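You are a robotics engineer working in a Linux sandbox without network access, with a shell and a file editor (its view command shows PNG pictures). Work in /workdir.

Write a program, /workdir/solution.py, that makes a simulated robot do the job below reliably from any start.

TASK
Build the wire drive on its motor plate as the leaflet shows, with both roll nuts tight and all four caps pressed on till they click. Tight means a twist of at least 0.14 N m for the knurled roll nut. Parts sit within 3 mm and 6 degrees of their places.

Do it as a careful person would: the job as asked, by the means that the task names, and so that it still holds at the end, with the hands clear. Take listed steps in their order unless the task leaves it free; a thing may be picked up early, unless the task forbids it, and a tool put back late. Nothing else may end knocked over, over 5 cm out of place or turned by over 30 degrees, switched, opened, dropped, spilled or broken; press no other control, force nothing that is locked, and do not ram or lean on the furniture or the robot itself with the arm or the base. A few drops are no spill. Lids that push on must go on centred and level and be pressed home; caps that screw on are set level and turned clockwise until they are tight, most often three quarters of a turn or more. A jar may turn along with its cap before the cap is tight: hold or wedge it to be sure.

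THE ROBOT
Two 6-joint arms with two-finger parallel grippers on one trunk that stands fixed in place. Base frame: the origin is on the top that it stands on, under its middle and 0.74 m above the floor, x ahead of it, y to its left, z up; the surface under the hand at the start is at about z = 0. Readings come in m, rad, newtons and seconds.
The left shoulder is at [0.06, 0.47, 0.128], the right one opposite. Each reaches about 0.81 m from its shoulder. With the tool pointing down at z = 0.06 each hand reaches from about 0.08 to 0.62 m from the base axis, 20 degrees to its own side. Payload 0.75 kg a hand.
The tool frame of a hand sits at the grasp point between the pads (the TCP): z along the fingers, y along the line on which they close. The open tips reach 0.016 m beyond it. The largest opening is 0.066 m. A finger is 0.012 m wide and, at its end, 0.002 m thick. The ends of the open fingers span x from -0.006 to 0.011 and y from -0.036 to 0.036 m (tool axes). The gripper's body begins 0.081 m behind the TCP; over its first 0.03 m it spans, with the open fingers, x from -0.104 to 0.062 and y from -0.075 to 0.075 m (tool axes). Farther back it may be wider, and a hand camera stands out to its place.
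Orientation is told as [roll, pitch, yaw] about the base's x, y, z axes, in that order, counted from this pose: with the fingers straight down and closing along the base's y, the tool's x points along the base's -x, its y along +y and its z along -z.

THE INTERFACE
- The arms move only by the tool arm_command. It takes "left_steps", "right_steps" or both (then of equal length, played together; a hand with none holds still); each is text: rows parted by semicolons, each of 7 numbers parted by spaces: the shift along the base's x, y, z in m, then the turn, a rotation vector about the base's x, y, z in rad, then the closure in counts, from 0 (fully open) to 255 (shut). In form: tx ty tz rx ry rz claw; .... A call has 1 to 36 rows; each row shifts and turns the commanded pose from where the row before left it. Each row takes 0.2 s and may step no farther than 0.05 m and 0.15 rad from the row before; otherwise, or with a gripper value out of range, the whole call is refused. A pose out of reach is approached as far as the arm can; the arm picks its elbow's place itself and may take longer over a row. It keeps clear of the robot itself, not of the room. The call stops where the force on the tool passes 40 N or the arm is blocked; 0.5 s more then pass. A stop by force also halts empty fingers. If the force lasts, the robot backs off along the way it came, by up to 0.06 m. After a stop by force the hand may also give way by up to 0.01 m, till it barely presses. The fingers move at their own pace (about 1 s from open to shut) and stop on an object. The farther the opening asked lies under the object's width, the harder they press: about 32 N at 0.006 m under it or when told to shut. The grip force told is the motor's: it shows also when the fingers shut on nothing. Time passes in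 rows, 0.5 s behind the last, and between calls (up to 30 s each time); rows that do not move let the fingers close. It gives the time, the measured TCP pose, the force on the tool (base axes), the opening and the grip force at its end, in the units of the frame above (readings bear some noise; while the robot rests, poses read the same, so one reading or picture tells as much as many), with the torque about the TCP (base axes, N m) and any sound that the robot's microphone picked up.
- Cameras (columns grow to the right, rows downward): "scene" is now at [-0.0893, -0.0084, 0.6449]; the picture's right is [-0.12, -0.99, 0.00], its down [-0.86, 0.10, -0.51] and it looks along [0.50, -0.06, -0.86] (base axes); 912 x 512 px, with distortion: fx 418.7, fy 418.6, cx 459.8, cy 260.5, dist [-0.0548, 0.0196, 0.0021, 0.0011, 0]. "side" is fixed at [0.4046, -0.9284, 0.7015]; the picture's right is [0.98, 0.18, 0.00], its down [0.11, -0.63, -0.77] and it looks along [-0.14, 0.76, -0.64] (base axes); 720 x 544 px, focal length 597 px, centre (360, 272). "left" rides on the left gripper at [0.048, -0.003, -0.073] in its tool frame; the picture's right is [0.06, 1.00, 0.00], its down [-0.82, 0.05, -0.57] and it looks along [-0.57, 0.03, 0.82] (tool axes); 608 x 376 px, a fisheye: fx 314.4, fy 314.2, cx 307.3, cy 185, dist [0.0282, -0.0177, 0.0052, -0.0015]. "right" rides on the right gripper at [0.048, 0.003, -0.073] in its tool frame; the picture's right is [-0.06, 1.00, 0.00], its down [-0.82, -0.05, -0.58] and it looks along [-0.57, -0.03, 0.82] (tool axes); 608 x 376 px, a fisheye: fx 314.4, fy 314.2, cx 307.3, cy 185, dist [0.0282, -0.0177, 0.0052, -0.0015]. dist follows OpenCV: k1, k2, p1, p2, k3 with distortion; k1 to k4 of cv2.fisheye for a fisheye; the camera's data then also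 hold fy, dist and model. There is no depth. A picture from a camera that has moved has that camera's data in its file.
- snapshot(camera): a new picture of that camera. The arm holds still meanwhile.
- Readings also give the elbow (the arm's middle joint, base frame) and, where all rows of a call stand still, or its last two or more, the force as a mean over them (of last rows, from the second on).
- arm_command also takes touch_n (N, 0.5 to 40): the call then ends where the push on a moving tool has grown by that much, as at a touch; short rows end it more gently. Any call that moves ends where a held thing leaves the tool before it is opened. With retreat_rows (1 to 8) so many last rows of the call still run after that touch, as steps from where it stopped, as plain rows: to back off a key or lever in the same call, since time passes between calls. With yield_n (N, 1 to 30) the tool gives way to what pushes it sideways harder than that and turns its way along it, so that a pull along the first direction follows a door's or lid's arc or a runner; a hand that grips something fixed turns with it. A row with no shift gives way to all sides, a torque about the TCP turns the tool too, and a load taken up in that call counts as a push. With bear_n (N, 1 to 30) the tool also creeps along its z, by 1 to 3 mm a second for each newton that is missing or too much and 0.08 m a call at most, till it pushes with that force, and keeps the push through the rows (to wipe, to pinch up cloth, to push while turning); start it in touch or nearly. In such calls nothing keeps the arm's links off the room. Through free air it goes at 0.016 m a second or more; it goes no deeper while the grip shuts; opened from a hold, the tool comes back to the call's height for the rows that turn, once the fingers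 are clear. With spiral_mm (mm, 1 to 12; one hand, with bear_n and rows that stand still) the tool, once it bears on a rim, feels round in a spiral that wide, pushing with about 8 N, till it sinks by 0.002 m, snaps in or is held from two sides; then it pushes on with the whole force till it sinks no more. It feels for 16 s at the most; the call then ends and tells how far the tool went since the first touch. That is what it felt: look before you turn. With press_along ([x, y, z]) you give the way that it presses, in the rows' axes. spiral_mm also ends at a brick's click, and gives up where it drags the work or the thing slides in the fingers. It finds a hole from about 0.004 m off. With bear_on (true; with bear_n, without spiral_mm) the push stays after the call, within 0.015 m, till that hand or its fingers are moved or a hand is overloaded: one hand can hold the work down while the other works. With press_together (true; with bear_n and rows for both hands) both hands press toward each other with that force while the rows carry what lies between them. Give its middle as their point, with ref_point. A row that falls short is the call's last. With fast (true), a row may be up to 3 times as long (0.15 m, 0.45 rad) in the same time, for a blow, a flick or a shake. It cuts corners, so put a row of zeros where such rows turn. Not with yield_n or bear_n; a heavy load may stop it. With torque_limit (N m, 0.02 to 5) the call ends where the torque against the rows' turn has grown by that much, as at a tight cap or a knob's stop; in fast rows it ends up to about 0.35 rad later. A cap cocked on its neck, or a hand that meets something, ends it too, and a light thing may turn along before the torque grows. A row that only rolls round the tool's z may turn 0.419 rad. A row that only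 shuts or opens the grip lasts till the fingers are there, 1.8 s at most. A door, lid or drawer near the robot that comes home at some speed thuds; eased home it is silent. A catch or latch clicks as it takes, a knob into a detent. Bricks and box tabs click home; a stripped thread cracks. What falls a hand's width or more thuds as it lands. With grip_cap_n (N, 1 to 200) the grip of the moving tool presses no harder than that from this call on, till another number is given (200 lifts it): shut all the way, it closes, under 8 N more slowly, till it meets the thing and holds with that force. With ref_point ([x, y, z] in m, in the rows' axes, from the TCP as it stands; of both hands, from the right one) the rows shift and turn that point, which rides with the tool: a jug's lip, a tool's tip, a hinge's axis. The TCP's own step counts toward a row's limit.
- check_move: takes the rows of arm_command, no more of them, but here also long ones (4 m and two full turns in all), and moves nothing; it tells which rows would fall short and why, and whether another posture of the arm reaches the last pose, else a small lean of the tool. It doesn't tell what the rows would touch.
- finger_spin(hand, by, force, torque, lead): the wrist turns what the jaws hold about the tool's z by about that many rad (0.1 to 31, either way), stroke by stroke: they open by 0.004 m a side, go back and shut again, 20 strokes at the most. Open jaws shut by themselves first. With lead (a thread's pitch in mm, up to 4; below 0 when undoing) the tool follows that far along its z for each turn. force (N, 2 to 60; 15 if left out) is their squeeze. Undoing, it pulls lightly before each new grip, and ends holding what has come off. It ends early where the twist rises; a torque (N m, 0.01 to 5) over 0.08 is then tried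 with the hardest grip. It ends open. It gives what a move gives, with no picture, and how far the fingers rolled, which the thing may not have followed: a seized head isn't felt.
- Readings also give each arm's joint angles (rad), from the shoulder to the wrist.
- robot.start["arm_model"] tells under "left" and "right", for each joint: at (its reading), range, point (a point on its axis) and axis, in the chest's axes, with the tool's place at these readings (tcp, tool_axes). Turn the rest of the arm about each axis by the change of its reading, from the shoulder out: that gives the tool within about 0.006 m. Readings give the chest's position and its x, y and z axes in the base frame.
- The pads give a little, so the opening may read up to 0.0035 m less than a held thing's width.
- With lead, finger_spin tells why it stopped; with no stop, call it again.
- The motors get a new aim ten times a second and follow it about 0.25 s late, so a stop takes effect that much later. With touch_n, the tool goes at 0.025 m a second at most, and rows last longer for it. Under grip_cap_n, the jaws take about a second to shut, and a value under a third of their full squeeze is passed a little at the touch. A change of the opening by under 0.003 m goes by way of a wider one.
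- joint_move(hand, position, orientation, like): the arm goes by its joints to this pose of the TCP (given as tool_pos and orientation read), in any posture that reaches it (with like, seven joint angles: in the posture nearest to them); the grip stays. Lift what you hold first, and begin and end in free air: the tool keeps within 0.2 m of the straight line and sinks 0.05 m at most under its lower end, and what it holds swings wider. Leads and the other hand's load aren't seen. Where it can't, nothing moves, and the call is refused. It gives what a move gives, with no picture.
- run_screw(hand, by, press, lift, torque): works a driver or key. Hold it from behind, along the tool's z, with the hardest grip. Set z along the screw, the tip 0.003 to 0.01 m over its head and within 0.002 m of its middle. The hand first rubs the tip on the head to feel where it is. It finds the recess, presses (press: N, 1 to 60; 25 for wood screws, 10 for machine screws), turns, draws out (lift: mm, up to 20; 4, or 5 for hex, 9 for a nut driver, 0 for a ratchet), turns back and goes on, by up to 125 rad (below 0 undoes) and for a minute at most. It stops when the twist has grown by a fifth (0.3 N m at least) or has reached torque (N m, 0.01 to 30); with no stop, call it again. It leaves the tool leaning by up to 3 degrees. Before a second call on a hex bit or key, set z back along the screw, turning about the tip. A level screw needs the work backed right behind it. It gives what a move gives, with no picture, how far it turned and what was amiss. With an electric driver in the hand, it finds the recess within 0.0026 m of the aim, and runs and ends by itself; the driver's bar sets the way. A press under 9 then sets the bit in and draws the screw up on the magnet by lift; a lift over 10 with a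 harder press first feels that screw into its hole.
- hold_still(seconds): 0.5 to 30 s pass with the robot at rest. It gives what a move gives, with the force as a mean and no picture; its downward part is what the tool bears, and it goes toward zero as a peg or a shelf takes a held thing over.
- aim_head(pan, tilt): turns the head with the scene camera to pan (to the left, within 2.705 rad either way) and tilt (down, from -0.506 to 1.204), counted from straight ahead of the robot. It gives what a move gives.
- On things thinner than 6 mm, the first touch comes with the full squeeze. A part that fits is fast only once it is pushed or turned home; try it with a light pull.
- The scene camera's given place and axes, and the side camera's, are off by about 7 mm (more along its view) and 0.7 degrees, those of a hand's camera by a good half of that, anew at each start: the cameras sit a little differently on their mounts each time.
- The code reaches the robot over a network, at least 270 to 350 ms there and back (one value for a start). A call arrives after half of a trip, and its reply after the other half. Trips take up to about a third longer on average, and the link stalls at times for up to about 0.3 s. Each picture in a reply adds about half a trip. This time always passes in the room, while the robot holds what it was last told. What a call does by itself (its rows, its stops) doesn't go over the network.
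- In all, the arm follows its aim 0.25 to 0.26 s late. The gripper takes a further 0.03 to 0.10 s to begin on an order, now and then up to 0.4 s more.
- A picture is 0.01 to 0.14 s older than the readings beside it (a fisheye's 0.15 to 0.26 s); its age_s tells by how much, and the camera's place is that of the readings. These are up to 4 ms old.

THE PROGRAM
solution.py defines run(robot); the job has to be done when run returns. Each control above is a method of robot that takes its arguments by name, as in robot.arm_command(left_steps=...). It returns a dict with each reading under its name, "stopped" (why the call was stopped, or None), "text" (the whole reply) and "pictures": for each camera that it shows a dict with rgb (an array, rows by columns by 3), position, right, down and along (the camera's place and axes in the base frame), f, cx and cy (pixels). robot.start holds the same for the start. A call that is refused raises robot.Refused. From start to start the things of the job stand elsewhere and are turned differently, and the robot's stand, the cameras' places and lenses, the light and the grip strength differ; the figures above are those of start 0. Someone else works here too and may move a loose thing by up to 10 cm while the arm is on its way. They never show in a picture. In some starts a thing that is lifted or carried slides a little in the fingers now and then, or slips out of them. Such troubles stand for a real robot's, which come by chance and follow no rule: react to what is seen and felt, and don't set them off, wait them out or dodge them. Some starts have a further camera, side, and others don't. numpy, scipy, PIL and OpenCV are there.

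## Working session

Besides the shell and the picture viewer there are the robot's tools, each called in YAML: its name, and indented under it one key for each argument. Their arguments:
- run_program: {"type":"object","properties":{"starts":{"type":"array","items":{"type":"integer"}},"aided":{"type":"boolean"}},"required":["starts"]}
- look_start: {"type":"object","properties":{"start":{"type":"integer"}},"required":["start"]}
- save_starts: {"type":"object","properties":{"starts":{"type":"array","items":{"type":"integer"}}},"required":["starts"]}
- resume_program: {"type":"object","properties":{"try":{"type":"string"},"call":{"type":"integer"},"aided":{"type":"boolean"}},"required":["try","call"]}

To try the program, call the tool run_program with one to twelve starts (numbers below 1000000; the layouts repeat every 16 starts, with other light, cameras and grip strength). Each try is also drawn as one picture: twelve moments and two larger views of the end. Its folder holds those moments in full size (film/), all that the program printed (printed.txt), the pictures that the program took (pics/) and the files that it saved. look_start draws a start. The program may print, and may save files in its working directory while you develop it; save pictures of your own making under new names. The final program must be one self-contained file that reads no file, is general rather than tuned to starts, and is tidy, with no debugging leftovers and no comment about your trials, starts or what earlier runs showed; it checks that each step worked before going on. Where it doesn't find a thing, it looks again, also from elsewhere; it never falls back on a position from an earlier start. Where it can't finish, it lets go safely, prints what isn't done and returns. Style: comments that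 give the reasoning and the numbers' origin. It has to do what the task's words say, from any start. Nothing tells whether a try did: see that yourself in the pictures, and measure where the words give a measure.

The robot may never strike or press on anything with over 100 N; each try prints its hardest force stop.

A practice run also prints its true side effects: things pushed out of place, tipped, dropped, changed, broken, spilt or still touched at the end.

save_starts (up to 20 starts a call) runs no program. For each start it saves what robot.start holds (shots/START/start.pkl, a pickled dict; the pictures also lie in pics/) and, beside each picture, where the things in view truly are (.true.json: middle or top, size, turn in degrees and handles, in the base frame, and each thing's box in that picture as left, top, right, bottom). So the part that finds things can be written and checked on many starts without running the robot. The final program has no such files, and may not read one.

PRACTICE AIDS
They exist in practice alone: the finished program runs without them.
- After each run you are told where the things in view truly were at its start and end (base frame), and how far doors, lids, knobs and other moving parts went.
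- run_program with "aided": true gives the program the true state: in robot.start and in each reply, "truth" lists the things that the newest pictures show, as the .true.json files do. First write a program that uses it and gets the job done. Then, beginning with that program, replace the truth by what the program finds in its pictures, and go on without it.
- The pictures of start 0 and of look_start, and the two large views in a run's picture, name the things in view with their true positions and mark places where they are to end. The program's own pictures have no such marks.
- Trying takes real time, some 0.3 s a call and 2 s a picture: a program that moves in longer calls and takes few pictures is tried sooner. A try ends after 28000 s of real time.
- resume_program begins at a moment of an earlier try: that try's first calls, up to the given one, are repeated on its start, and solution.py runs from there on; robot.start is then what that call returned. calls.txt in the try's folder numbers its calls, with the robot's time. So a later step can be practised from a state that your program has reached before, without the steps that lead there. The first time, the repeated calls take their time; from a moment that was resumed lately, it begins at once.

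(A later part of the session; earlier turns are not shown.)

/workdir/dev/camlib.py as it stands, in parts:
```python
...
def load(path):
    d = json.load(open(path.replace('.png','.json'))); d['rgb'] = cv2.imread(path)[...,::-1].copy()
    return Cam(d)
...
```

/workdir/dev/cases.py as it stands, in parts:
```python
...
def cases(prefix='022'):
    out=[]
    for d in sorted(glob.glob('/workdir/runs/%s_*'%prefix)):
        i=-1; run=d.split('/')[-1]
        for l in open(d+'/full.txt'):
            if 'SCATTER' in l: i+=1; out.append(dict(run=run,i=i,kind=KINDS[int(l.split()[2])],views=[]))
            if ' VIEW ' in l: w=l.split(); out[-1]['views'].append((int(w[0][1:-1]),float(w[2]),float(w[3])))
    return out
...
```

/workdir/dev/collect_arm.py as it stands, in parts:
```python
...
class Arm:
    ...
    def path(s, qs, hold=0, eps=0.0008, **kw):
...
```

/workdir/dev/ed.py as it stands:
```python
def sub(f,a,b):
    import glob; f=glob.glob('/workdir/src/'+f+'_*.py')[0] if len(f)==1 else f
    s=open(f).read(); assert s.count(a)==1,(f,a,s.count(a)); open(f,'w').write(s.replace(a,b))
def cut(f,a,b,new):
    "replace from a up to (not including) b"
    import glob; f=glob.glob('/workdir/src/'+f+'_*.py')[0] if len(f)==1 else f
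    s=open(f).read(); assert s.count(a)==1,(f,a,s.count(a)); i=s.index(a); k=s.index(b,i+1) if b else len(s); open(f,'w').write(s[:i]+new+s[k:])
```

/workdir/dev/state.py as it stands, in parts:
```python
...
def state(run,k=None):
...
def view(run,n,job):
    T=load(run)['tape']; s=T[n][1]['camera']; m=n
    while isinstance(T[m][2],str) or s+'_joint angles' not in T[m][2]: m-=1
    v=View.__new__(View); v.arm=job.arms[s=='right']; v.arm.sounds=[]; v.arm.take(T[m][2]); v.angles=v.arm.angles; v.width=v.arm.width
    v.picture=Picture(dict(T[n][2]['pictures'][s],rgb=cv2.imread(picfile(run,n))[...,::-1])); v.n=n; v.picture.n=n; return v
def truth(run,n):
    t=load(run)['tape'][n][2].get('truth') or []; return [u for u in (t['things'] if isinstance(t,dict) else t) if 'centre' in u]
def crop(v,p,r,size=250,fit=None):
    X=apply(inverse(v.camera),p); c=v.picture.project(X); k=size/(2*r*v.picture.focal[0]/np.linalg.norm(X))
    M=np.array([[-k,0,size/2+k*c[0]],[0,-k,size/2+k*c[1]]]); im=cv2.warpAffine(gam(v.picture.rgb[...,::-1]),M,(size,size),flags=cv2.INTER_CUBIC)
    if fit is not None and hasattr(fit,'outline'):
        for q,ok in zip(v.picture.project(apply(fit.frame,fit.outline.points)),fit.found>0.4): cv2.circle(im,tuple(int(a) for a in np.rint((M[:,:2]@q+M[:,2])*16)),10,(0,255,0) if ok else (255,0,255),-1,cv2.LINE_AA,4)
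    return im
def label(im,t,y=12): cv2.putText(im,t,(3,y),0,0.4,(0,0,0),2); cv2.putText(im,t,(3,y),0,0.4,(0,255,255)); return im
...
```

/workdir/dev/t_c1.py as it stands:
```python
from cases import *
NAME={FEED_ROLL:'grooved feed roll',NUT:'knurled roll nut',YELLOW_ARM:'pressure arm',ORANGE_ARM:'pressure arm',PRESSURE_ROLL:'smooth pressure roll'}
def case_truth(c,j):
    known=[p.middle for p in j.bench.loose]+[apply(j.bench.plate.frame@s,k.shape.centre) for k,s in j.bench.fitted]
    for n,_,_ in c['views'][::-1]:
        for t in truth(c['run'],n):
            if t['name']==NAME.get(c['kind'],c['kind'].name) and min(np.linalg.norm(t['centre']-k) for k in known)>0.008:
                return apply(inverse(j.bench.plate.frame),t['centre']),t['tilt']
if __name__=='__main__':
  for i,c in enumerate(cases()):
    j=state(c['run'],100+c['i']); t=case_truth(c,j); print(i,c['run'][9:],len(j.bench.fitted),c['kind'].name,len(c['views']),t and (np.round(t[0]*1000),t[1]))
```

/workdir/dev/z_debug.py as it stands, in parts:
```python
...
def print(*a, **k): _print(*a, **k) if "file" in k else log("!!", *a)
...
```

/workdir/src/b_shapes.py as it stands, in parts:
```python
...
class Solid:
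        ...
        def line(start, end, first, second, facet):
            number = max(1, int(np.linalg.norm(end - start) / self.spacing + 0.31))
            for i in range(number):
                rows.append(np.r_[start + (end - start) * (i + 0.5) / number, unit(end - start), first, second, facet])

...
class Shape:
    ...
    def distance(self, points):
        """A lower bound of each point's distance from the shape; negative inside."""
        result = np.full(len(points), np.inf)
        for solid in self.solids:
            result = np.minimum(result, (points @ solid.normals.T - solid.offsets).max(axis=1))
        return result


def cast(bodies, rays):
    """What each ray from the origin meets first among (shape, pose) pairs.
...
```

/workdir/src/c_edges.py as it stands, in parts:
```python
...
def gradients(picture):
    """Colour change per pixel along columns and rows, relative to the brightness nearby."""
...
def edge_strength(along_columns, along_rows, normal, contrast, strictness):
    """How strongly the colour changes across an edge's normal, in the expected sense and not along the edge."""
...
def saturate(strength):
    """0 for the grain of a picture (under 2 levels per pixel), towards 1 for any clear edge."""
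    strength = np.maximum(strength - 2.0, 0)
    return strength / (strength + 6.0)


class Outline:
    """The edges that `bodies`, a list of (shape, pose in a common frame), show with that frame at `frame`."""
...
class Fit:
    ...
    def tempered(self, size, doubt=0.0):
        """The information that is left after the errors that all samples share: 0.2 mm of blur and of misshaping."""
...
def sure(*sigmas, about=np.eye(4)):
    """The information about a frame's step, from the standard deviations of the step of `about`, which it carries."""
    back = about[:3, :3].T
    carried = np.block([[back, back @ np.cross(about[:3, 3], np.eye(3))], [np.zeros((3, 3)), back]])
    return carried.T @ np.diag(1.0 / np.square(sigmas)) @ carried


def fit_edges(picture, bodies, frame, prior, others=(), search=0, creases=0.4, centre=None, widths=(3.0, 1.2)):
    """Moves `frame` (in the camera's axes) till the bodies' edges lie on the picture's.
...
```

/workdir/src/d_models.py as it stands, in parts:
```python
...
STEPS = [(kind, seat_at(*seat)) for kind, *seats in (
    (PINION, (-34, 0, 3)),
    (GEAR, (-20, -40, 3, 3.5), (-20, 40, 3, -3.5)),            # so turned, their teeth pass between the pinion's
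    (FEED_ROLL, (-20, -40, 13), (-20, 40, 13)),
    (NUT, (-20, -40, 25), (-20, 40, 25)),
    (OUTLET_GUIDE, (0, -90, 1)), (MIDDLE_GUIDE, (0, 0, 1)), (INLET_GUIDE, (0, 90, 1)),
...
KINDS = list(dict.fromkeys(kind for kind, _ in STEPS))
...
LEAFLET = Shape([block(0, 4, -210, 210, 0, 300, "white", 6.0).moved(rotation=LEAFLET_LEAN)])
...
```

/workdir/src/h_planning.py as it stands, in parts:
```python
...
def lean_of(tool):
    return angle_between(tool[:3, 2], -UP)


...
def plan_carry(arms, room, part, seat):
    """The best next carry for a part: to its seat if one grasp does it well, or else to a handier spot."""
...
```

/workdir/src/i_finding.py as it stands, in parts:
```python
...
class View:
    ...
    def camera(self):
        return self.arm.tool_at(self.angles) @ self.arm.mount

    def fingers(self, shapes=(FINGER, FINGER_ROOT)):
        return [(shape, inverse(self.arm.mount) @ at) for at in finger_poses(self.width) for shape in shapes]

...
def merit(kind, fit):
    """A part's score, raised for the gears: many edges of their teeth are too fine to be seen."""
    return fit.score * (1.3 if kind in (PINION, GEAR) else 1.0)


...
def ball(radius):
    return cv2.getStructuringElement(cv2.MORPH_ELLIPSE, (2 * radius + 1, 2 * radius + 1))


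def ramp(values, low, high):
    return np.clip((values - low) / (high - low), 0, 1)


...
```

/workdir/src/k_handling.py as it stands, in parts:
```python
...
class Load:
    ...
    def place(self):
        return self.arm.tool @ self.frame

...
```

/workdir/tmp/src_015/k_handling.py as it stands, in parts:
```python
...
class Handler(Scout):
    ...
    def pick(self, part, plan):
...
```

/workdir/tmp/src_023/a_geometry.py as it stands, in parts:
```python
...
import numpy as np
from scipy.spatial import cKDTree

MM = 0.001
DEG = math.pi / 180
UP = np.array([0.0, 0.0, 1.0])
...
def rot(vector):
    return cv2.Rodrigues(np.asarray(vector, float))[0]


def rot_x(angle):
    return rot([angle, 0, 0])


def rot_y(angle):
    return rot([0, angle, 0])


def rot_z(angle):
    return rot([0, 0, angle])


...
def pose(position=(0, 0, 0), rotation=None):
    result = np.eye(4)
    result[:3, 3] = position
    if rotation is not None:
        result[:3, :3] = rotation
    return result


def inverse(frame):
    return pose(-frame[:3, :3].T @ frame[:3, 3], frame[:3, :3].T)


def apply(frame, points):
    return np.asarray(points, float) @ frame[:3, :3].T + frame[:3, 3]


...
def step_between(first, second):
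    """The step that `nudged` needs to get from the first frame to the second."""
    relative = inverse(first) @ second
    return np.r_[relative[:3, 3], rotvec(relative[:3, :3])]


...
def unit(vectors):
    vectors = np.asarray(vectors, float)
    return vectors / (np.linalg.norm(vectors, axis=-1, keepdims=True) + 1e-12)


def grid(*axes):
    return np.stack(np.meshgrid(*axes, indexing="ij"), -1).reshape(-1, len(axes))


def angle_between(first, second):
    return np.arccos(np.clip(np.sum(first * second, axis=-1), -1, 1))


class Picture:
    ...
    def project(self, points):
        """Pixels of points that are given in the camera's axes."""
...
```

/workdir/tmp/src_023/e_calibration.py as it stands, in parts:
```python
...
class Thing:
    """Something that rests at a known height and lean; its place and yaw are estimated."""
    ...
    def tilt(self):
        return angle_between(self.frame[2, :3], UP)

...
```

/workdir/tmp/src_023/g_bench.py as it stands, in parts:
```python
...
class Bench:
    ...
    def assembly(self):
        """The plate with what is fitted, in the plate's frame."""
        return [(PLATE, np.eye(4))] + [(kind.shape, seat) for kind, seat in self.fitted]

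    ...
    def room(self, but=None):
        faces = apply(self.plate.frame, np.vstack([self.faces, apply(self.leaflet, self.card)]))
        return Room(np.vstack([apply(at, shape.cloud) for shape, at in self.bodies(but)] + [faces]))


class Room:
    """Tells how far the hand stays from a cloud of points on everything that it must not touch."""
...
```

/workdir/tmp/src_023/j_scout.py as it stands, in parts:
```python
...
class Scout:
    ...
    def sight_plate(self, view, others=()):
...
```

```bash
cd /workdir/dev && cat build.py && cat >> ../src/i_finding.py <<'E'


class PlateView:
    """A view of the plate, in which to look for a part that has fallen on it. It may lie at any height and tilt."""

    CELL, DIRECTIONS = 3, 8                    # pixels and edge directions of the coarse search

    def __init__(self, view, plate, bench):
        self.picture, self.plate, self.fingers = view.picture, plate, view.fingers()
        self.others = self.fingers + [(shape, plate @ at) for shape, at in bench.assembly()]
        known = Outline(self.picture, bench.assembly(), plate, self.fingers)
        self.strange = []                      # for each direction, the edges that the assembly doesn't account for
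        for angle in np.arange(self.DIRECTIONS) * math.pi / self.DIRECTIONS:
            normal = np.float32([math.cos(angle), math.sin(angle)])
            edges = saturate(edge_strength(*gradients(self.picture), normal, 0, 1.0)[1])
            for pixel, (nx, ny) in zip(known.pixels, known.normal):
                if abs(normal @ (nx, ny)) > 0.7:
                    cv2.line(edges, *np.rint(pixel + np.outer((-3, 3), (-ny, nx))).astype(int).tolist(), 0, 4)
            self.strange.append(edges)

    def guesses(self, kind, turns, outlines, distance):
        """For each of the outlines that a part has at `distance` in these turns, its best match: (score, pose on the plate)."""
        cell, pad = self.CELL, 50
        spread = ball(round(2 + kind.size / (8 * MM)))
        maps = np.pad([cv2.GaussianBlur(cv2.dilate(edges, spread), (0, 0), 1.5)[::cell, ::cell] for edges in self.strange],
                      [(0, 0), (pad, pad), (pad, pad)])
        rows, columns = np.subtract(maps.shape[1:], 2 * pad)
        rays = self.picture.rays(grid(np.arange(rows), np.arange(columns))[:, ::-1] * cell)
        result = []
        for scale in (0.86, 1.0, 1.16):
            places = apply(inverse(self.plate), rays * distance / scale)
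            over_plate = np.all(np.abs(places - (0.015, 0, 0.025)) < (0.08, 0.115, 0.03), axis=1)
            for turn, (offsets, directions, count) in zip(turns, outlines):
                corners = np.rint(offsets * scale / cell).astype(int) + pad
                scores = sum(maps[k, y:y + rows, x:x + columns] for k, (x, y) in zip(directions, corners)).ravel() * over_plate
                best = scores.argmax()
                seen = rot(np.cross(UP, rays[best])) @ turn
                result.append(((scores[best] / len(corners) - 0.25) * count ** 0.25, places[best], self.plate[:3, :3].T @ seen))
        return [(score, pose(place, turn) @ pose(-kind.shape.centre), self) for score, place, turn in sorted(result, key=lambda r: -r[0])[:60]]

    def fit(self, kind, frame, prior, hidden=True, **options):
        fit = fit_edges(self.picture, kind.alone, self.plate @ frame, prior, self.others if hidden else self.fingers, **options)
        fit.frame = inverse(self.plate) @ fit.frame
        return fit


def looks_of(kind, picture, distance):
    turns = Rotation.random(2500 if kind.period > 3 else 400, 0).as_matrix()
    outlines = []
    for turn in turns:
        outline = Outline(picture, kind.alone, pose(distance * UP, turn) @ pose(-kind.shape.centre))
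        chosen = np.searchsorted(np.cumsum(outline.weight), np.linspace(0, outline.weight.sum(), 48, endpoint=False))
        angles = np.arctan2(*outline.normal[chosen].T[::-1])
        outlines.append((outline.pixels[chosen] - picture.centre,
                         np.rint(angles / math.pi * PlateView.DIRECTIONS).astype(int) % PlateView.DIRECTIONS, outline.weight.sum()))
    return turns, outlines
E
python3 - <<'E'
from ed import *
sub('a','from scipy.spatial import cKDTree\n','from scipy.spatial import cKDTree\nfrom scipy.spatial.transform import Rotation\n')
E
cat > t_c2.py <<'E'
from t_c1 import *
import time
def prep(i):
    f='/workdir/tmp/case%d.pkl'%i; c=cases()[i]; j=state(c['run'],100+c['i']); V=[view(c['run'],n,j) for n,_,_ in c['views']]
    if not os.path.exists(f):
        P=[j.sight_plate(v) for v in V]; pickle.dump([inverse(v.camera)@j.bench.plate.frame if p is None else p for v,p in zip(V,P)],open(f,'wb'))
    return c,j,V,pickle.load(open(f,'rb'))
def looks(kind,pic):
    f='/workdir/tmp/looks%d.pkl'%KINDS.index(kind)
    if not os.path.exists(f): pickle.dump(looks_of(kind,pic,0.18),open(f,'wb'))
    return pickle.load(open(f,'rb'))
if __name__=='__main__':
  for i in map(int,sys.argv[1:]):
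    c,j,V,P=prep(i); t=case_truth(c,j); t0=time.time(); L=looks(c['kind'],V[0].picture); t1=time.time(); o=[]
    for k in (3,4,5,6,7,8):
        G=PlateView(V[k],P[k],j.bench).guesses(c['kind'],*L,0.18); cam=inverse(P[k])[:3,3]
        d=[angle_between(unit(apply(g[1],c['kind'].shape.centre)-cam),unit(t[0]-cam))*180 for g in G]
        r=[n for n,x in enumerate(d) if x<7]; o.append('%s(%.2f)'%(r[0] if r else '-',G[0][0]))
    print(i,c['kind'].name,np.round(t[0]*1000),*o,'%.0f %.0fs'%(t1-t0,time.time()-t1),flush=True)
E
(python3 t_c2.py 0 3 6 7 8 9 11 12 13 > /tmp/o1 2>&1 &  python3 t_c2.py 15 16 18 21 24 25 27 30 31 33 > /tmp/o2 2>&1; wait); cat /tmp/o1 /tmp/o2
```

```text
"""build.py [final] [python statements appended to a dev build]"""
import sys, glob, re
final = sys.argv[1:2] == ['final']
out = ''
for f in sorted(glob.glob('/workdir/src/[a-z]_*.py')):
    s = re.sub(r'^from [a-z]_\w+ import \*\n', '', open(f).read())
    if final: s = ''.join(l for l in s.splitlines(True) if not l.rstrip().endswith('# dev'))
    out += s
if not final: out += open('/workdir/dev/z_debug.py').read() + '\n'.join(sys.argv[1:]) + '\n'
open('/workdir/solution.py', 'w').write(out); compile(out, 'solution.py', 'exec'); print(len(out.splitlines()), 'lines')
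0 motor pinion [-20.  12.  17.] 1(1.57) 2(1.52) 16(1.51) 0(1.64) 0(1.78) 0(1.68) 2 7s
3 drive gear [-43. -80.  12.] 0(2.54) 0(2.27) 3(1.72) 3(1.70) 14(2.02) -(1.84) 2 8s
6 drive gear [ 1. 91. 21.] -(1.44) -(1.27) 0(2.72) 0(2.09) 0(2.10) 3(2.09) 0 7s
7 inlet guide [ 81. -37.   7.] 31(2.05) 59(1.66) 0(1.67) 35(1.92) 5(1.91) -(1.76) 3 41s
8 yellow pressure arm [24. 11. 22.] -(1.69) 0(2.32) 0(2.21) -(2.24) 0(2.23) 42(2.04) 7 49s
9 feed roll [-47.  89.   7.] 0(2.05) 0(2.34) 0(1.58) 0(1.47) 0(1.92) 0(1.79) 1 9s
11 middle guide [-21. -80.  16.] -(1.64) -(1.62) -(1.59) 6(1.45) -(1.66) -(1.65) 4 41s
12 feed roll [ 26. -18.  12.] 0(2.17) 0(2.32) 0(2.36) 0(2.40) 0(2.47) -(1.26) 0 9s
13 pressure roll [-7.  6. 22.] 0(2.22) -(2.29) -(2.23) -(2.32) 0(2.26) 0(1.56) 0 9s
15 roll nut [  8. -22.  15.] -(1.43) 36(1.46) 6(1.26) 7(1.29) 29(1.31) -(1.03) 0 7s
16 outlet guide [-34.  87.   9.] -(1.77) 13(1.75) 2(1.64) -(1.54) -(1.62) 20(1.57) 3 37s
18 outlet guide [ 25. -86.  10.] 18(1.65) -(1.89) 15(1.97) 0(1.63) -(1.65) -(1.62) 0 41s
21 pressure roll [-10. -12.  42.] 0(1.90) 0(2.20) 0(2.21) 0(1.83) 0(1.96) -(1.27) 0 9s
24 pressure roll [-45.  77.  13.] 0(2.01) 0(2.40) -(1.97) -(1.30) 0(1.85) 0(1.84) 0 10s
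25 pressure roll [-29.  83.  13.] 0(1.80) 0(2.31) 0(2.45) -(1.44) 0(1.90) 0(2.25) 0 9s
27 spring tensioner [11. 31. 33.] 0(2.10) -(2.30) 15(2.27) 0(1.77) 0(2.15) -(2.31) 5 45s
30 spring tensioner [15. 71. 25.] 55(1.85) -(1.79) 0(2.03) 50(1.78) 0(1.87) 0(2.10) 0 42s
31 roll nut [ -8. -11.  18.] -(1.41) 7(1.27) -(1.92) -(1.03) -(1.30) -(1.50) 0 8s
33 pivot cap [53. 54.  8.] -(1.75) -(1.52) 0(1.93) 0(1.69) 0(1.59) 3(1.95) 0 8s
```

```bash
cd /workdir/dev && cat > t_c3.py <<'E'
from t_c2 import *
t=[]
for i,k in ((11,3),(31,4),(16,5)):
    c,j,V,P=prep(i); pv=PlateView(V[k],P[k],j.bench); im=gam(V[k].picture.rgb[...,::-1]); s=cv2.cvtColor((np.max(pv.strange,axis=0)*255).astype('u1'),cv2.COLOR_GRAY2BGR)
    cv2.circle(s,tuple(V[k].picture.project(apply(P[k],case_truth(c,j)[0])).astype(int).tolist()),34,(0,0,255),1); t.append(np.hstack([im,s])[:300])
cv2.imwrite('/workdir/tmp/mon.png',np.vstack(t))
E
python3 t_c3.py
```

```text
(no output)
```

View /workdir/tmp/mon.png

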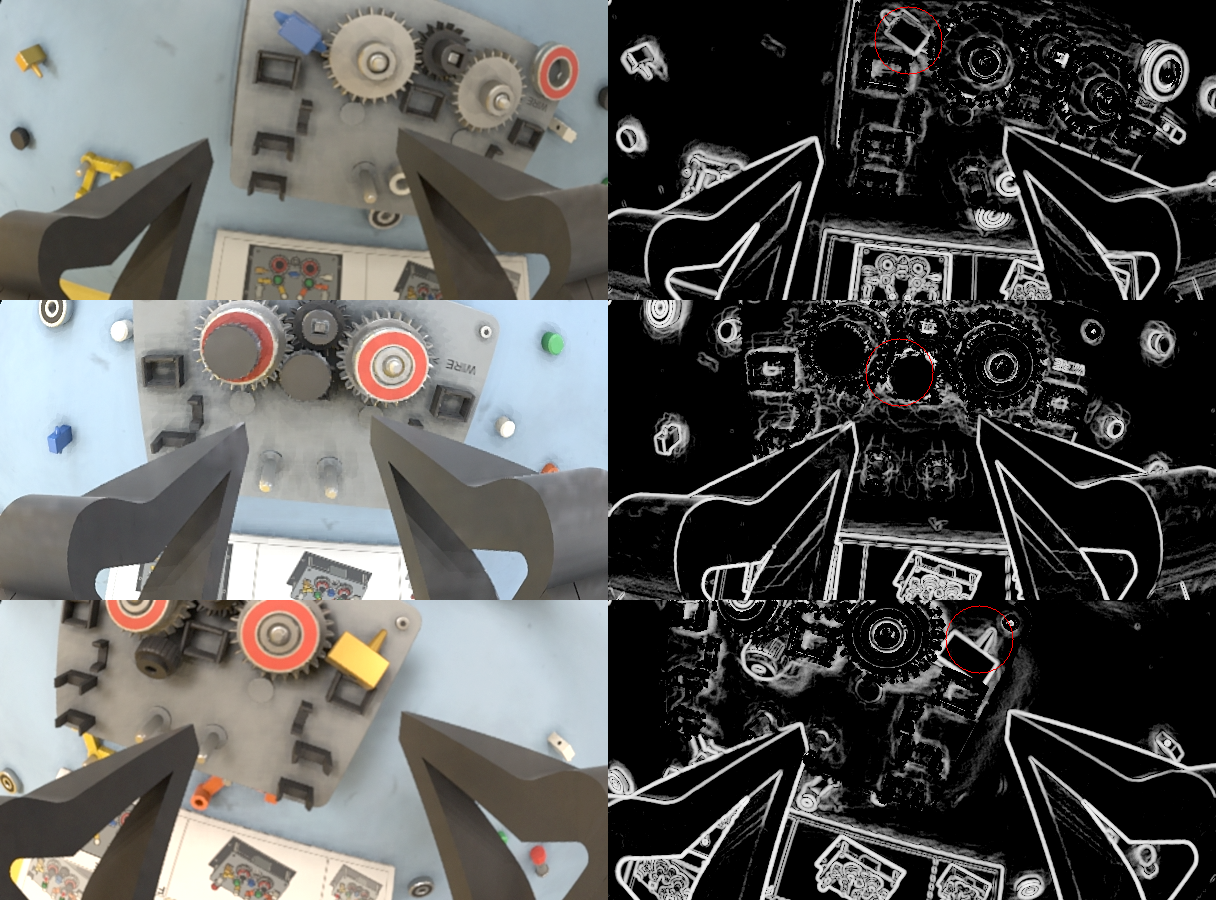

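```bash
cd /workdir/dev && python3 - <<'E'
from ed import *
cut('i','class PlateView:',None,'''class Sketches:
    """A part's outline in many turns, at one distance: for each, 48 points with the directions of their edges."""

    DISTANCE, DIRECTIONS = 0.18, 8

    def __init__(self, kind, lens):
        self.kind, self.offsets, self.directions, self.lengths = kind, [], [], []
        self.turns = Rotation.random(2500 if kind.period > 3 else 400, 0).as_matrix()  # within about 10 degrees of any
        for turn in self.turns:
            outline = Outline(lens, kind.alone, pose(self.DISTANCE * UP, turn) @ pose(-kind.shape.centre))
            lengths = np.cumsum(outline.weight)
            chosen = np.searchsorted(lengths, np.linspace(0, lengths[-1], 48))
            angles = np.arctan2(outline.normal[chosen, 1], outline.normal[chosen, 0])
            self.offsets.append(outline.pixels[chosen] - lens.centre)
            self.directions.append(np.rint(angles / math.pi * self.DIRECTIONS).astype(int) % self.DIRECTIONS)
            self.lengths.append(lengths[-1])


class PlateScan:
    """A view in which to look for a part that has fallen on the plate, where it may lie at any height and tilt."""

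    CELL = 3                                   # pixels between the places that are tried

    def __init__(self, view, plate, bench):
        picture = view.picture
        self.picture, self.plate, self.fingers = picture, plate, view.fingers()
        self.others = self.fingers + [(shape, plate @ at) for shape, at in bench.assembly()]
        rows, columns = (np.arange(0, size, self.CELL) for size in (picture.height, picture.width))
        self.size, self.rays = (len(rows), len(columns)), picture.rays(grid(rows, columns)[:, ::-1])
        body = cast(self.others + [(LEAFLET, plate @ bench.leaflet)], self.rays)[1]
        busy = np.isin(body, [*range(len(self.fingers)), len(self.others)]).reshape(self.size).astype(np.uint8)
        busy = cv2.dilate(cv2.resize(busy, (picture.width, picture.height)), ball(5))
        known = Outline(picture, bench.assembly(), plate, self.fingers)
        self.strange = []                      # for each direction, the edges that nothing known accounts for
        for angle in np.arange(Sketches.DIRECTIONS) * math.pi / Sketches.DIRECTIONS:
            normal = np.float32([math.cos(angle), math.sin(angle)])
            edges = saturate(edge_strength(*gradients(picture), normal, 0, 1.0)[1]) * (1 - busy)
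            for pixel, (nx, ny) in zip(known.pixels, known.normal):
                if abs(normal @ (nx, ny)) > 0.7:
                    cv2.line(edges, *np.rint(pixel + np.outer((-3, 3), (-ny, nx))).astype(int).tolist(), 0, 3)
            self.strange.append(edges)

    def guesses(self, sketches, assembly):
        """Scores and poses on the plate of the sketches' best matches. `assembly` is a Room."""
        kind, (rows, columns), pad = sketches.kind, self.size, 50
        spread = ball(round(2 + kind.size / (8 * MM)))
        maps = np.pad([cv2.GaussianBlur(cv2.dilate(edges, spread), (0, 0), 1.5)[::self.CELL, ::self.CELL]
                       for edges in self.strange], [(0, 0), (pad, pad), (pad, pad)])
        for scale in (0.86, 1.0, 1.16):
            places = apply(inverse(self.plate), self.rays * sketches.DISTANCE / scale)
            over_plate = np.all(np.abs(places - (0.015, 0, 0.025)) < (0.08, 0.115, 0.03), axis=1)
            corners = np.rint(np.multiply(sketches.offsets, scale / self.CELL)).astype(int) + pad
            for turn, points, directions, length in zip(sketches.turns, corners, sketches.directions, sketches.lengths):
                scores = sum(maps[k, y:y + rows, x:x + columns] for k, (x, y) in zip(directions, points)).ravel()
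                best = np.argmax(scores * over_plate)
                seen = self.plate[:3, :3].T @ rot(np.cross(UP, self.rays[best])) @ turn
                yield (scores[best] / len(points) - 0.25) * length ** 0.25, pose(places[best], seen) @ pose(-kind.shape.centre)

    def fit(self, kind, frame, prior, others, **options):
        fit = fit_edges(self.picture, kind.alone, self.plate @ frame, prior, others, **options)
        fit.frame = inverse(self.plate) @ fit.frame
        return fit


def cross_check(kind, frame, first, scans):
    """Fits a guess from one scan to all of them. Gives the part, on the plate, with the score that they agree on."""
    prior = sure(0.012, 0.012, 0.012, 0.3, 0.3, 0.3, about=pose(kind.shape.centre))
    fit = first.fit(kind, frame, prior, first.fingers, widths=(6, 4, 2.5, 1.2))
    if merit(kind, fit) < 0.5:
        return Thing(kind, frame, 0.0)
    frame, information = fit.frame, prior + fit.tempered(kind.size) / 10
    for scan in scans:
        fit = scan.fit(kind, frame, information, scan.fingers, search=8)
        if scan is not first and merit(kind, fit) > 0.45:
            frame, information = fit.frame, information + fit.tempered(kind.size) / 10
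    fits = [scan.fit(kind, frame, sure(*[0.3 * MM] * 3, *[0.01] * 3), scan.others, widths=(1.5,)) for scan in scans]
    t = Thing(kind, frame, sum(merit(kind, fit) * fit.count for fit in fits) / (sum(fit.count for fit in fits) + 30))
    t.count = sum(fit.count for fit in fits)
    return t
''')
E
rm ../tmp/looks*; sed -i 's/looks_of(kind,pic,0.18)/Sketches(kind,pic)/' t_c2.py
cat > t_c4.py <<'E'
from t_c2 import *
for i in map(int,sys.argv[1:]):
    c,j,V,P=prep(i); kind=c['kind']; t=case_truth(c,j); L=looks(kind,V[0].picture); t1=time.time(); S=[PlateScan(V[k],P[k],j.bench) for k in range(12)]; R=[]
    for k in (0,2,3,5,6,8,9,11):
        kept=[]
        for sc,f in sorted(S[k].guesses(L,None),key=lambda g:-g[0])[:600]:
            m=apply(f,kind.shape.centre)
            if len(kept)<10 and sum(np.linalg.norm(m-o)<0.008 for o in kept)<3:
                kept.append(m); r=cross_check(kind,f,S[k],S)
                if r.score: r.depth=-min(sh.distance(apply(inverse(at)@r.frame,kind.shape.cloud)).min() for sh,at in j.bench.assembly()); R.append((r.score,r.count,r.depth,r.frame,k,len(kept)-1))
    R.sort(key=lambda r:-r[0]); pickle.dump(R,open('/workdir/tmp/res%d.pkl'%i,'wb'))
    s=lambda r:'%.2f n%d in%.1f %s t%.0f v%d#%d'%(r[0],r[1],r[2]*1e3,np.round(Thing(kind,r[3]).middle*1e3),Thing(kind,r[3]).tilt/DEG,r[4],r[5])
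    far=[r for r in R if np.linalg.norm(Thing(kind,r[3]).middle-Thing(kind,R[0][3]).middle)>0.012]
    print(i,kind.name,t and '%s t%d'%(np.round(t[0]*1000),t[1]),'|',R and s(R[0]),'x%d'%sum(r[0]>R[0][0]-0.02 for r in R),'| next %.2f in%.1f'%(far[0][0],far[0][2]*1e3) if far else '','%.0fs'%(time.time()-t1),flush=True)
E
export OMP_NUM_THREADS=1 OPENBLAS_NUM_THREADS=1; (python3 t_c4.py 0 2 3 4 6 7 8 9 10 11 12 13 > /tmp/o1 2>&1 &  python3 t_c4.py 15 16 18 21 22 24 27 31 33 28 > /tmp/o2 2>&1; wait); cat /tmp/o1 /tmp/o2 | sed 's/  */ /g'
```

```text
0 motor pinion [-20. 12. 17.] t113 | 0.59 n1592 in-0.1 [-18. 13. 15.] t113 v3#8 x7 | next 0.26 in3.0 22s
2 roll cap None | 0.83 n1054 in0.0 [ 61. -48. 7.] t179 v11#2 x22 | next 0.18 in-9.0 22s
3 drive gear [-43. -80. 12.] t0 | 0.34 n2651 in0.0 [-42. -75. 12.] t1 v9#1 x9 | next 0.26 in3.0 17s
4 roll nut None | 0.66 n899 in-0.4 [27. -9. 14.] t91 v5#0 x2 | next 0.35 in3.0 20s
6 drive gear [ 1. 91. 21.] t0 | 0.75 n3168 in-0.6 [-4. 87. 20.] t1 v11#4 x22 | next 0.26 in3.0 26s
7 inlet guide [ 81. -37. 7.] t90 | 0.81 n851 in0.2 [ 75. -42. 6.] t90 v6#0 x11 | next 0.63 in0.4 66s
8 yellow pressure arm [24. 11. 22.] t15 | 0.84 n2896 in-0.5 [19. 7. 22.] t15 v5#0 x8 | next 0.25 in3.0 61s
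9 feed roll [-47. 89. 7.] t0 | 0.78 n1444 in0.5 [-52. 88. 6.] t1 v5#1 x18 | next 0.22 in-1.5 22s
10 pivot cap None | 0.77 n674 in0.5 [56. 5. 8.] t168 v2#6 x5 | next 0.58 in-2.2 24s
11 middle guide [-21. -80. 16.] t0 | 0.69 n799 in0.4 [-26. -81. 15.] t1 v0#1 x4 | next 0.24 in2.9 71s
12 feed roll [ 26. -18. 12.] t14 | 0.89 n1757 in0.6 [ 26. -19. 11.] t14 v9#5 x36 | next 0.45 in2.8 29s
13 pressure roll [-7. 6. 22.] t30 | 0.87 n1502 in-0.3 [-7. 5. 21.] t31 v8#0 x8 | next 0.53 in5.9 23s
15 roll nut [ 8. -22. 15.] t140 | 0.58 n622 in0.2 [ 13. -23. 11.] t29 v6#2 x10 | next 0.51 in6.0 24s
16 outlet guide [-34. 87. 9.] t82 | 0.74 n852 in1.0 [-28. 86. 7.] t82 v5#0 x6 | next 0.61 in1.1 65s
18 outlet guide [ 25. -86. 10.] t103 | 0.76 n968 in-0.6 [ 26. -86. 10.] t104 v6#0 x6 | next 0.28 in1.3 53s
21 pressure roll [-10. -12. 42.] t18 | 0.81 n1601 in0.4 [-11. -12. 42.] t18 v2#2 x25 | next 0.21 in3.0 29s
22 roll cap None | 0.84 n1049 in0.7 [32. 52. 7.] t179 v9#0 x20 | next 0.51 in-1.9 29s
24 pressure roll [-45. 77. 13.] t21 | 0.81 n1109 in-0.7 [-46. 75. 13.] t21 v2#3 x17 | next 0.25 in4.6 23s
27 spring tensioner [11. 31. 33.] t47 | 0.78 n1956 in0.9 [10. 30. 31.] t53 v3#3 x6 | next 0.32 in3.0 75s
31 roll nut [ -8. -11. 18.] t0 | 0.48 n259 in3.0 [-0. 95. -4.] t38 v3#9 x5 | next 0.48 in5.8 30s
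33 pivot cap [53. 54. 8.] t180 | 0.89 n597 in0.0 [52. 62. 7.] t178 v2#3 x23 | next 0.55 in5.9 27s
28 roll cap None | 0.74 n654 in-0.2 [ 5. -21. 28.] t46 v5#2 x8 | next 0.42 in6.0 21s
```

```bash
cd /workdir/dev && python3 - <<'E'
from ed import *
sub('i','''    def guesses(self, sketches, assembly):
        """Scores and poses on the plate of the sketches' best matches. `assembly` is a Room."""''','''    def matches(self, sketches):
        """The score and the pose on the plate of each sketch's best match, at three distances."""''')
sub('i','''    def fit(self, kind, frame, prior, others, **options):''','''    def guesses(self, sketches):
        """The 24 best matches, but no more than three at one place."""
        middles = []
        for _, frame in sorted(self.matches(sketches), key=lambda match: -match[0]):
            middle = apply(frame, sketches.kind.shape.centre)
            if len(middles) < 24 and sum(np.linalg.norm(middle - other) < 8 * MM for other in middles) < 3:
                middles.append(middle)
                yield frame

    def fit(self, kind, frame, prior, others, **options):''')
cut('i','def cross_check(',None,'''def cross_check(kind, frame, first, scans, assembly):
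    """Fits a guess from one scan to all of them. Gives the part, on the plate, with the score that they agree on."""
    prior = sure(0.012, 0.012, 0.012, 0.3, 0.3, 0.3, about=pose(kind.shape.centre))
    fit = first.fit(kind, frame, prior, first.fingers, widths=(6, 4, 2.5, 1.2))
    if merit(kind, fit) < 0.5:
        return Thing(kind, frame, 0.0)
    frame, information = fit.frame, prior + fit.tempered(kind.size) / 10
    for scan in scans:
        fit = scan.fit(kind, frame, information, scan.fingers, search=8)
        if merit(kind, fit) > 0.45:
            frame, information = fit.frame, information + fit.tempered(kind.size) / 10
    fits = [scan.fit(kind, frame, sure(*[0.3 * MM] * 3, *[0.01] * 3), scan.others, widths=(1.5,)) for scan in scans]
    # The 100 count against poses that show few edges. A real part touches what it lies on, to within 1 mm.
    score = sum(merit(kind, fit) * fit.count for fit in fits) / (sum(fit.count for fit in fits) + 100)
    gap = min(shape.distance(apply(inverse(at) @ frame, kind.shape.cloud)).min() for shape, at in assembly)
    return Thing(kind, frame, score - 0.3 * ramp(abs(gap), 1 * MM, 4 * MM))


def find_on_plate(kind, scans, assembly):
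    """The best of all guesses, after those that look much like it have been tried too."""
    sketches = Sketches(kind, scans[0].picture)
    checked = [(cross_check(kind, frame, scan, scans, assembly), scan) for scan in scans for frame in scan.guesses(sketches)]
    best, scan = max(checked, key=lambda pair: pair[0].score)
    print('   first %.2f' % best.score, 'next %.2f' % max(p.score for p, _ in checked if np.linalg.norm(p.middle - best.middle) > 0.02), end='')  # dev
    middle = pose(kind.shape.centre)
    for turns in ([rot_x(angle) for angle in (0.3, -0.3, math.pi)], [rot_y(angle) for angle in (0.3, -0.3, math.pi)],
                  [rot_z(kind.period * share) for share in (0.25, 0.5, 0.75)]):
        best = max([best] + [cross_check(kind, best.frame @ middle @ pose(rotation=turn) @ inverse(middle), scan, scans, assembly)
                             for turn in turns], key=lambda part: part.score)
    return best
''')
E
cat > t_c5.py <<'E'
from t_c2 import *
for i in map(int,sys.argv[1:]):
    c,j,V,P=prep(i); kind=c['kind']; t=case_truth(c,j); t1=time.time(); S=[PlateScan(V[k],P[k],j.bench) for k in range(12)]
    r=find_on_plate(kind,S,j.bench.assembly()); pickle.dump((r.frame,r.score),open('/workdir/tmp/res%d.pkl'%i,'wb'))
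    print(' #%d'%i,kind.name,t and '%s t%d'%(np.round(t[0]*1000),t[1]),'| %.2f %s t%.0f'%(r.score,np.round(r.middle*1e3),r.tilt/DEG),'%.0fs'%(time.time()-t1),flush=True)
E
export OMP_NUM_THREADS=1 OPENBLAS_NUM_THREADS=1; (python3 t_c5.py 3 0 4 1 14 17 > /tmp/o1 2>&1 &  python3 t_c5.py 15 31 23 5 19 26 > /tmp/o2 2>&1; wait); cat /tmp/o1 /tmp/o2 | sed 's/  */ /g'
```

```text
 first 0.33 next 0.02 #3 drive gear [-43. -80. 12.] t0 | 0.33 [-42. -75. 12.] t1 43s
 first 0.56 next 0.04 #0 motor pinion [-20. 12. 17.] t113 | 0.56 [-18. 13. 15.] t112 52s
 first 0.61 next 0.25 #4 roll nut None | 0.61 [27. -9. 14.] t91 41s
 first 0.20 next 0.16 #1 outlet guide [ -35. -228. -52.] t16 | 0.20 [-21. 20. 22.] t81 96s
 first 0.00 next 0.00 #14 orange pressure arm [-54. 275. -57.] t90 | 0.00 [ 26. -21. 4.] t104 94s
 first 0.60 next 0.25 #17 pivot cap [ 5. 382. -62.] t0 | 0.60 [ 35. -39. 8.] t91 67s
 first 0.55 next 0.28 #15 roll nut [ 8. -22. 15.] t140 | 0.55 [ 16. -24. 14.] t142 59s
 first 0.37 next 0.27 #31 roll nut [ -8. -11. 18.] t0 | 0.37 [-6. -5. 19.] t9 52s
 first 0.23 next 0.22 #23 pivot cap [151. 226. -62.] t180 | 0.23 [-33. 13. 28.] t53 42s
 first 0.12 next 0.11 #5 spring tensioner [138. 162. -58.] t90 | 0.12 [-33. -60. 32.] t64 109s
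 first 0.20 next 0.14 #19 middle guide [ 47. 65. -57.] t90 | 0.20 [ 32. -73. 21.] t36 89s
 first 0.74 next 0.43 #26 roll cap None | 0.74 [ 12. -60. 14.] t144 63s
```

```bash
cd /workdir/dev && cat > t_c6.py <<'E'
from t_c2 import *
rows=[]
for i in map(int,sys.argv[1:]):
    c,j,V,P=prep(i); kind=c['kind']; F,sc=pickle.load(open('/workdir/tmp/res%d.pkl'%i,'rb')); t=[]
    for v,p in zip(V,P):
        fit=fit_edges(v.picture,kind.alone,p@F,sure(*[0.3*MM]*3,*[0.01]*3),v.fingers()+[(s,p@a) for s,a in j.bench.assembly()],widths=(1.5,))
        t.append((fit.count,label(crop(v,apply(v.camera@p@F,kind.shape.centre),kind.shape.radius*1.5,250,fit),'%d: %.2f %d'%(i,fit.score,fit.count))))
    rows.append(np.hstack([im for _,im in sorted(t,key=lambda a:-a[0])[:6]]))
cv2.imwrite('/workdir/tmp/mon.png',np.vstack(rows))
E
python3 t_c6.py 3 17 31
```

```text
(no output)
```

View /workdir/tmp/mon.png

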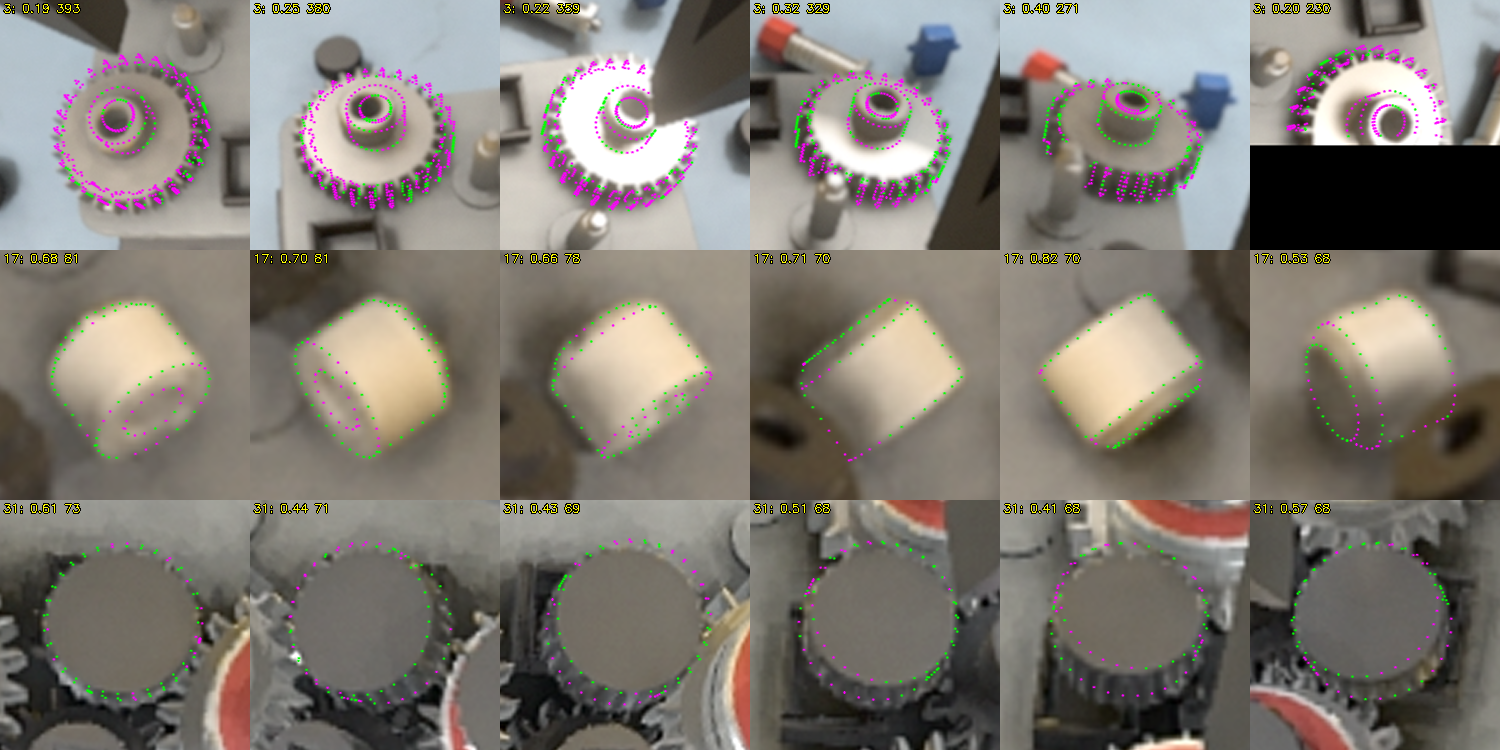

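```bash
cd /workdir/dev && cat > t_c7.py <<'E'
from t_c2 import *
c,j,V,P=prep(3)
for v,p in list(zip(V,P))[::2]:
    t=[t for t in truth(c['run'],v.n) if t['name']=='drive gear' and t['centre'][2]>0.05]
    print([(t['centre'],t['yaw']) for t in t],np.round(step_between(inverse(v.camera)@j.bench.plate.frame,p)*1e3,1))
for i in (0,2,3,4,6,7,8,9,10,11,12,13,15,16,17,18,21,22,24,26,27,28,31,33):
    c=cases()[i]; j=state(c['run'],100+c['i']); R=pickle.load(open('/workdir/tmp/res%d.pkl'%i,'rb')); F=R[0] if isinstance(R,tuple) else R[0][3]
    part=Thing(c['kind'],j.bench.plate.frame@F); seat=[s for k,s in STEPS[len(j.bench.fitted):] if k is part.kind][0]
    try: p=plan_carry(j.arms,j.bench.room(),part,j.bench.plate.frame@seat); o='pick %.1f least %.1f lean %.0f -> tilt %.0f final %s'%(p.pick.cost,p.pick.least*1e3,lean_of(part.frame@p.pick.grasp.frame)/DEG,Thing(part.kind,p.goal).tilt/DEG,p.final)
    except Setback as e: o=str(e)
    print(i,part.kind.name,'t%.0f'%(part.tilt/DEG),o,flush=True)
E
python3 t_c7.py
```

```text
[([0.282, 0.072, 0.081], -95.0)] [-0.3  0.1  0.7 -4.2 -1.1  4. ]
[([0.282, 0.072, 0.081], -95.0)] [ 0.6 -0.1 -0.  -1.6  1.4  3.5]
[([0.282, 0.072, 0.081], -95.0)] [ 0.1 -0.2 -0.2 -2.8 -0.9  4.2]
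[([0.282, 0.072, 0.081], -95.0)] [-0.8  0.1  0.5 -0.8  2.3 -0.3]
[([0.282, 0.072, 0.081], -95.0)] [ 0.  -0.6  0.4 -2.3 -1.7  0.6]
[([0.282, 0.072, 0.081], -95.0)] [-0.4  0.1 -0.2  2.5 -0.1 -3.1]
0 motor pinion t112 pick 4.7 least 2.0 lean 34 -> tilt 25 final False
2 roll cap t179 pick 4.1 least 2.0 lean 19 -> tilt 110 final False
3 drive gear t1 pick 0.3 least 2.0 lean 1 -> tilt 0 final True
4 roll nut t91 pick 11.3 least 0.5 lean 22 -> tilt 15 final False
6 drive gear t1 pick 0.3 least 2.0 lean 1 -> tilt 0 final True
7 inlet guide t90 pick 12.8 least 0.5 lean 20 -> tilt 15 final False
8 yellow pressure arm t15 pick 2.0 least 2.0 lean 15 -> tilt 0 final False
9 feed roll t1 pick 3.9 least 2.0 lean 10 -> tilt 0 final True
10 pivot cap t168 pick 3.3 least 2.0 lean 8 -> tilt 110 final False
11 middle guide t1 pick 1.0 least 2.0 lean 1 -> tilt 0 final True
12 feed roll t14 pick 3.9 least 2.0 lean 16 -> tilt 0 final False
13 pressure roll t31 pick 4.7 least 2.0 lean 27 -> tilt 0 final False
15 roll nut t142 pick 4.4 least 2.0 lean 8 -> tilt 90 final False
16 outlet guide t82 pick 12.3 least 0.5 lean 30 -> tilt 5 final False
17 pivot cap t91 pick 4.3 least 2.0 lean 13 -> tilt 30 final False
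18 outlet guide t104 no hand can get at the outlet guide
21 pressure roll t18 pick 1.8 least 2.0 lean 9 -> tilt 0 final False
22 roll cap t179 pick 12.2 least 0.5 lean 20 -> tilt 110 final False
24 pressure roll t21 pick 1.4 least 2.0 lean 12 -> tilt 0 final False
26 roll cap t144 no hand can get at the roll cap
27 spring tensioner t53 pick 25.2 least -2.0 lean 35 -> tilt 0 final False
28 roll cap t46 pick 12.8 least 0.5 lean 34 -> tilt 20 final False
31 roll nut t9 pick 22.5 least -2.0 lean 8 -> tilt 0 final False
33 pivot cap t178 pick 11.2 least 0.5 lean 21 -> tilt 110 final False
```

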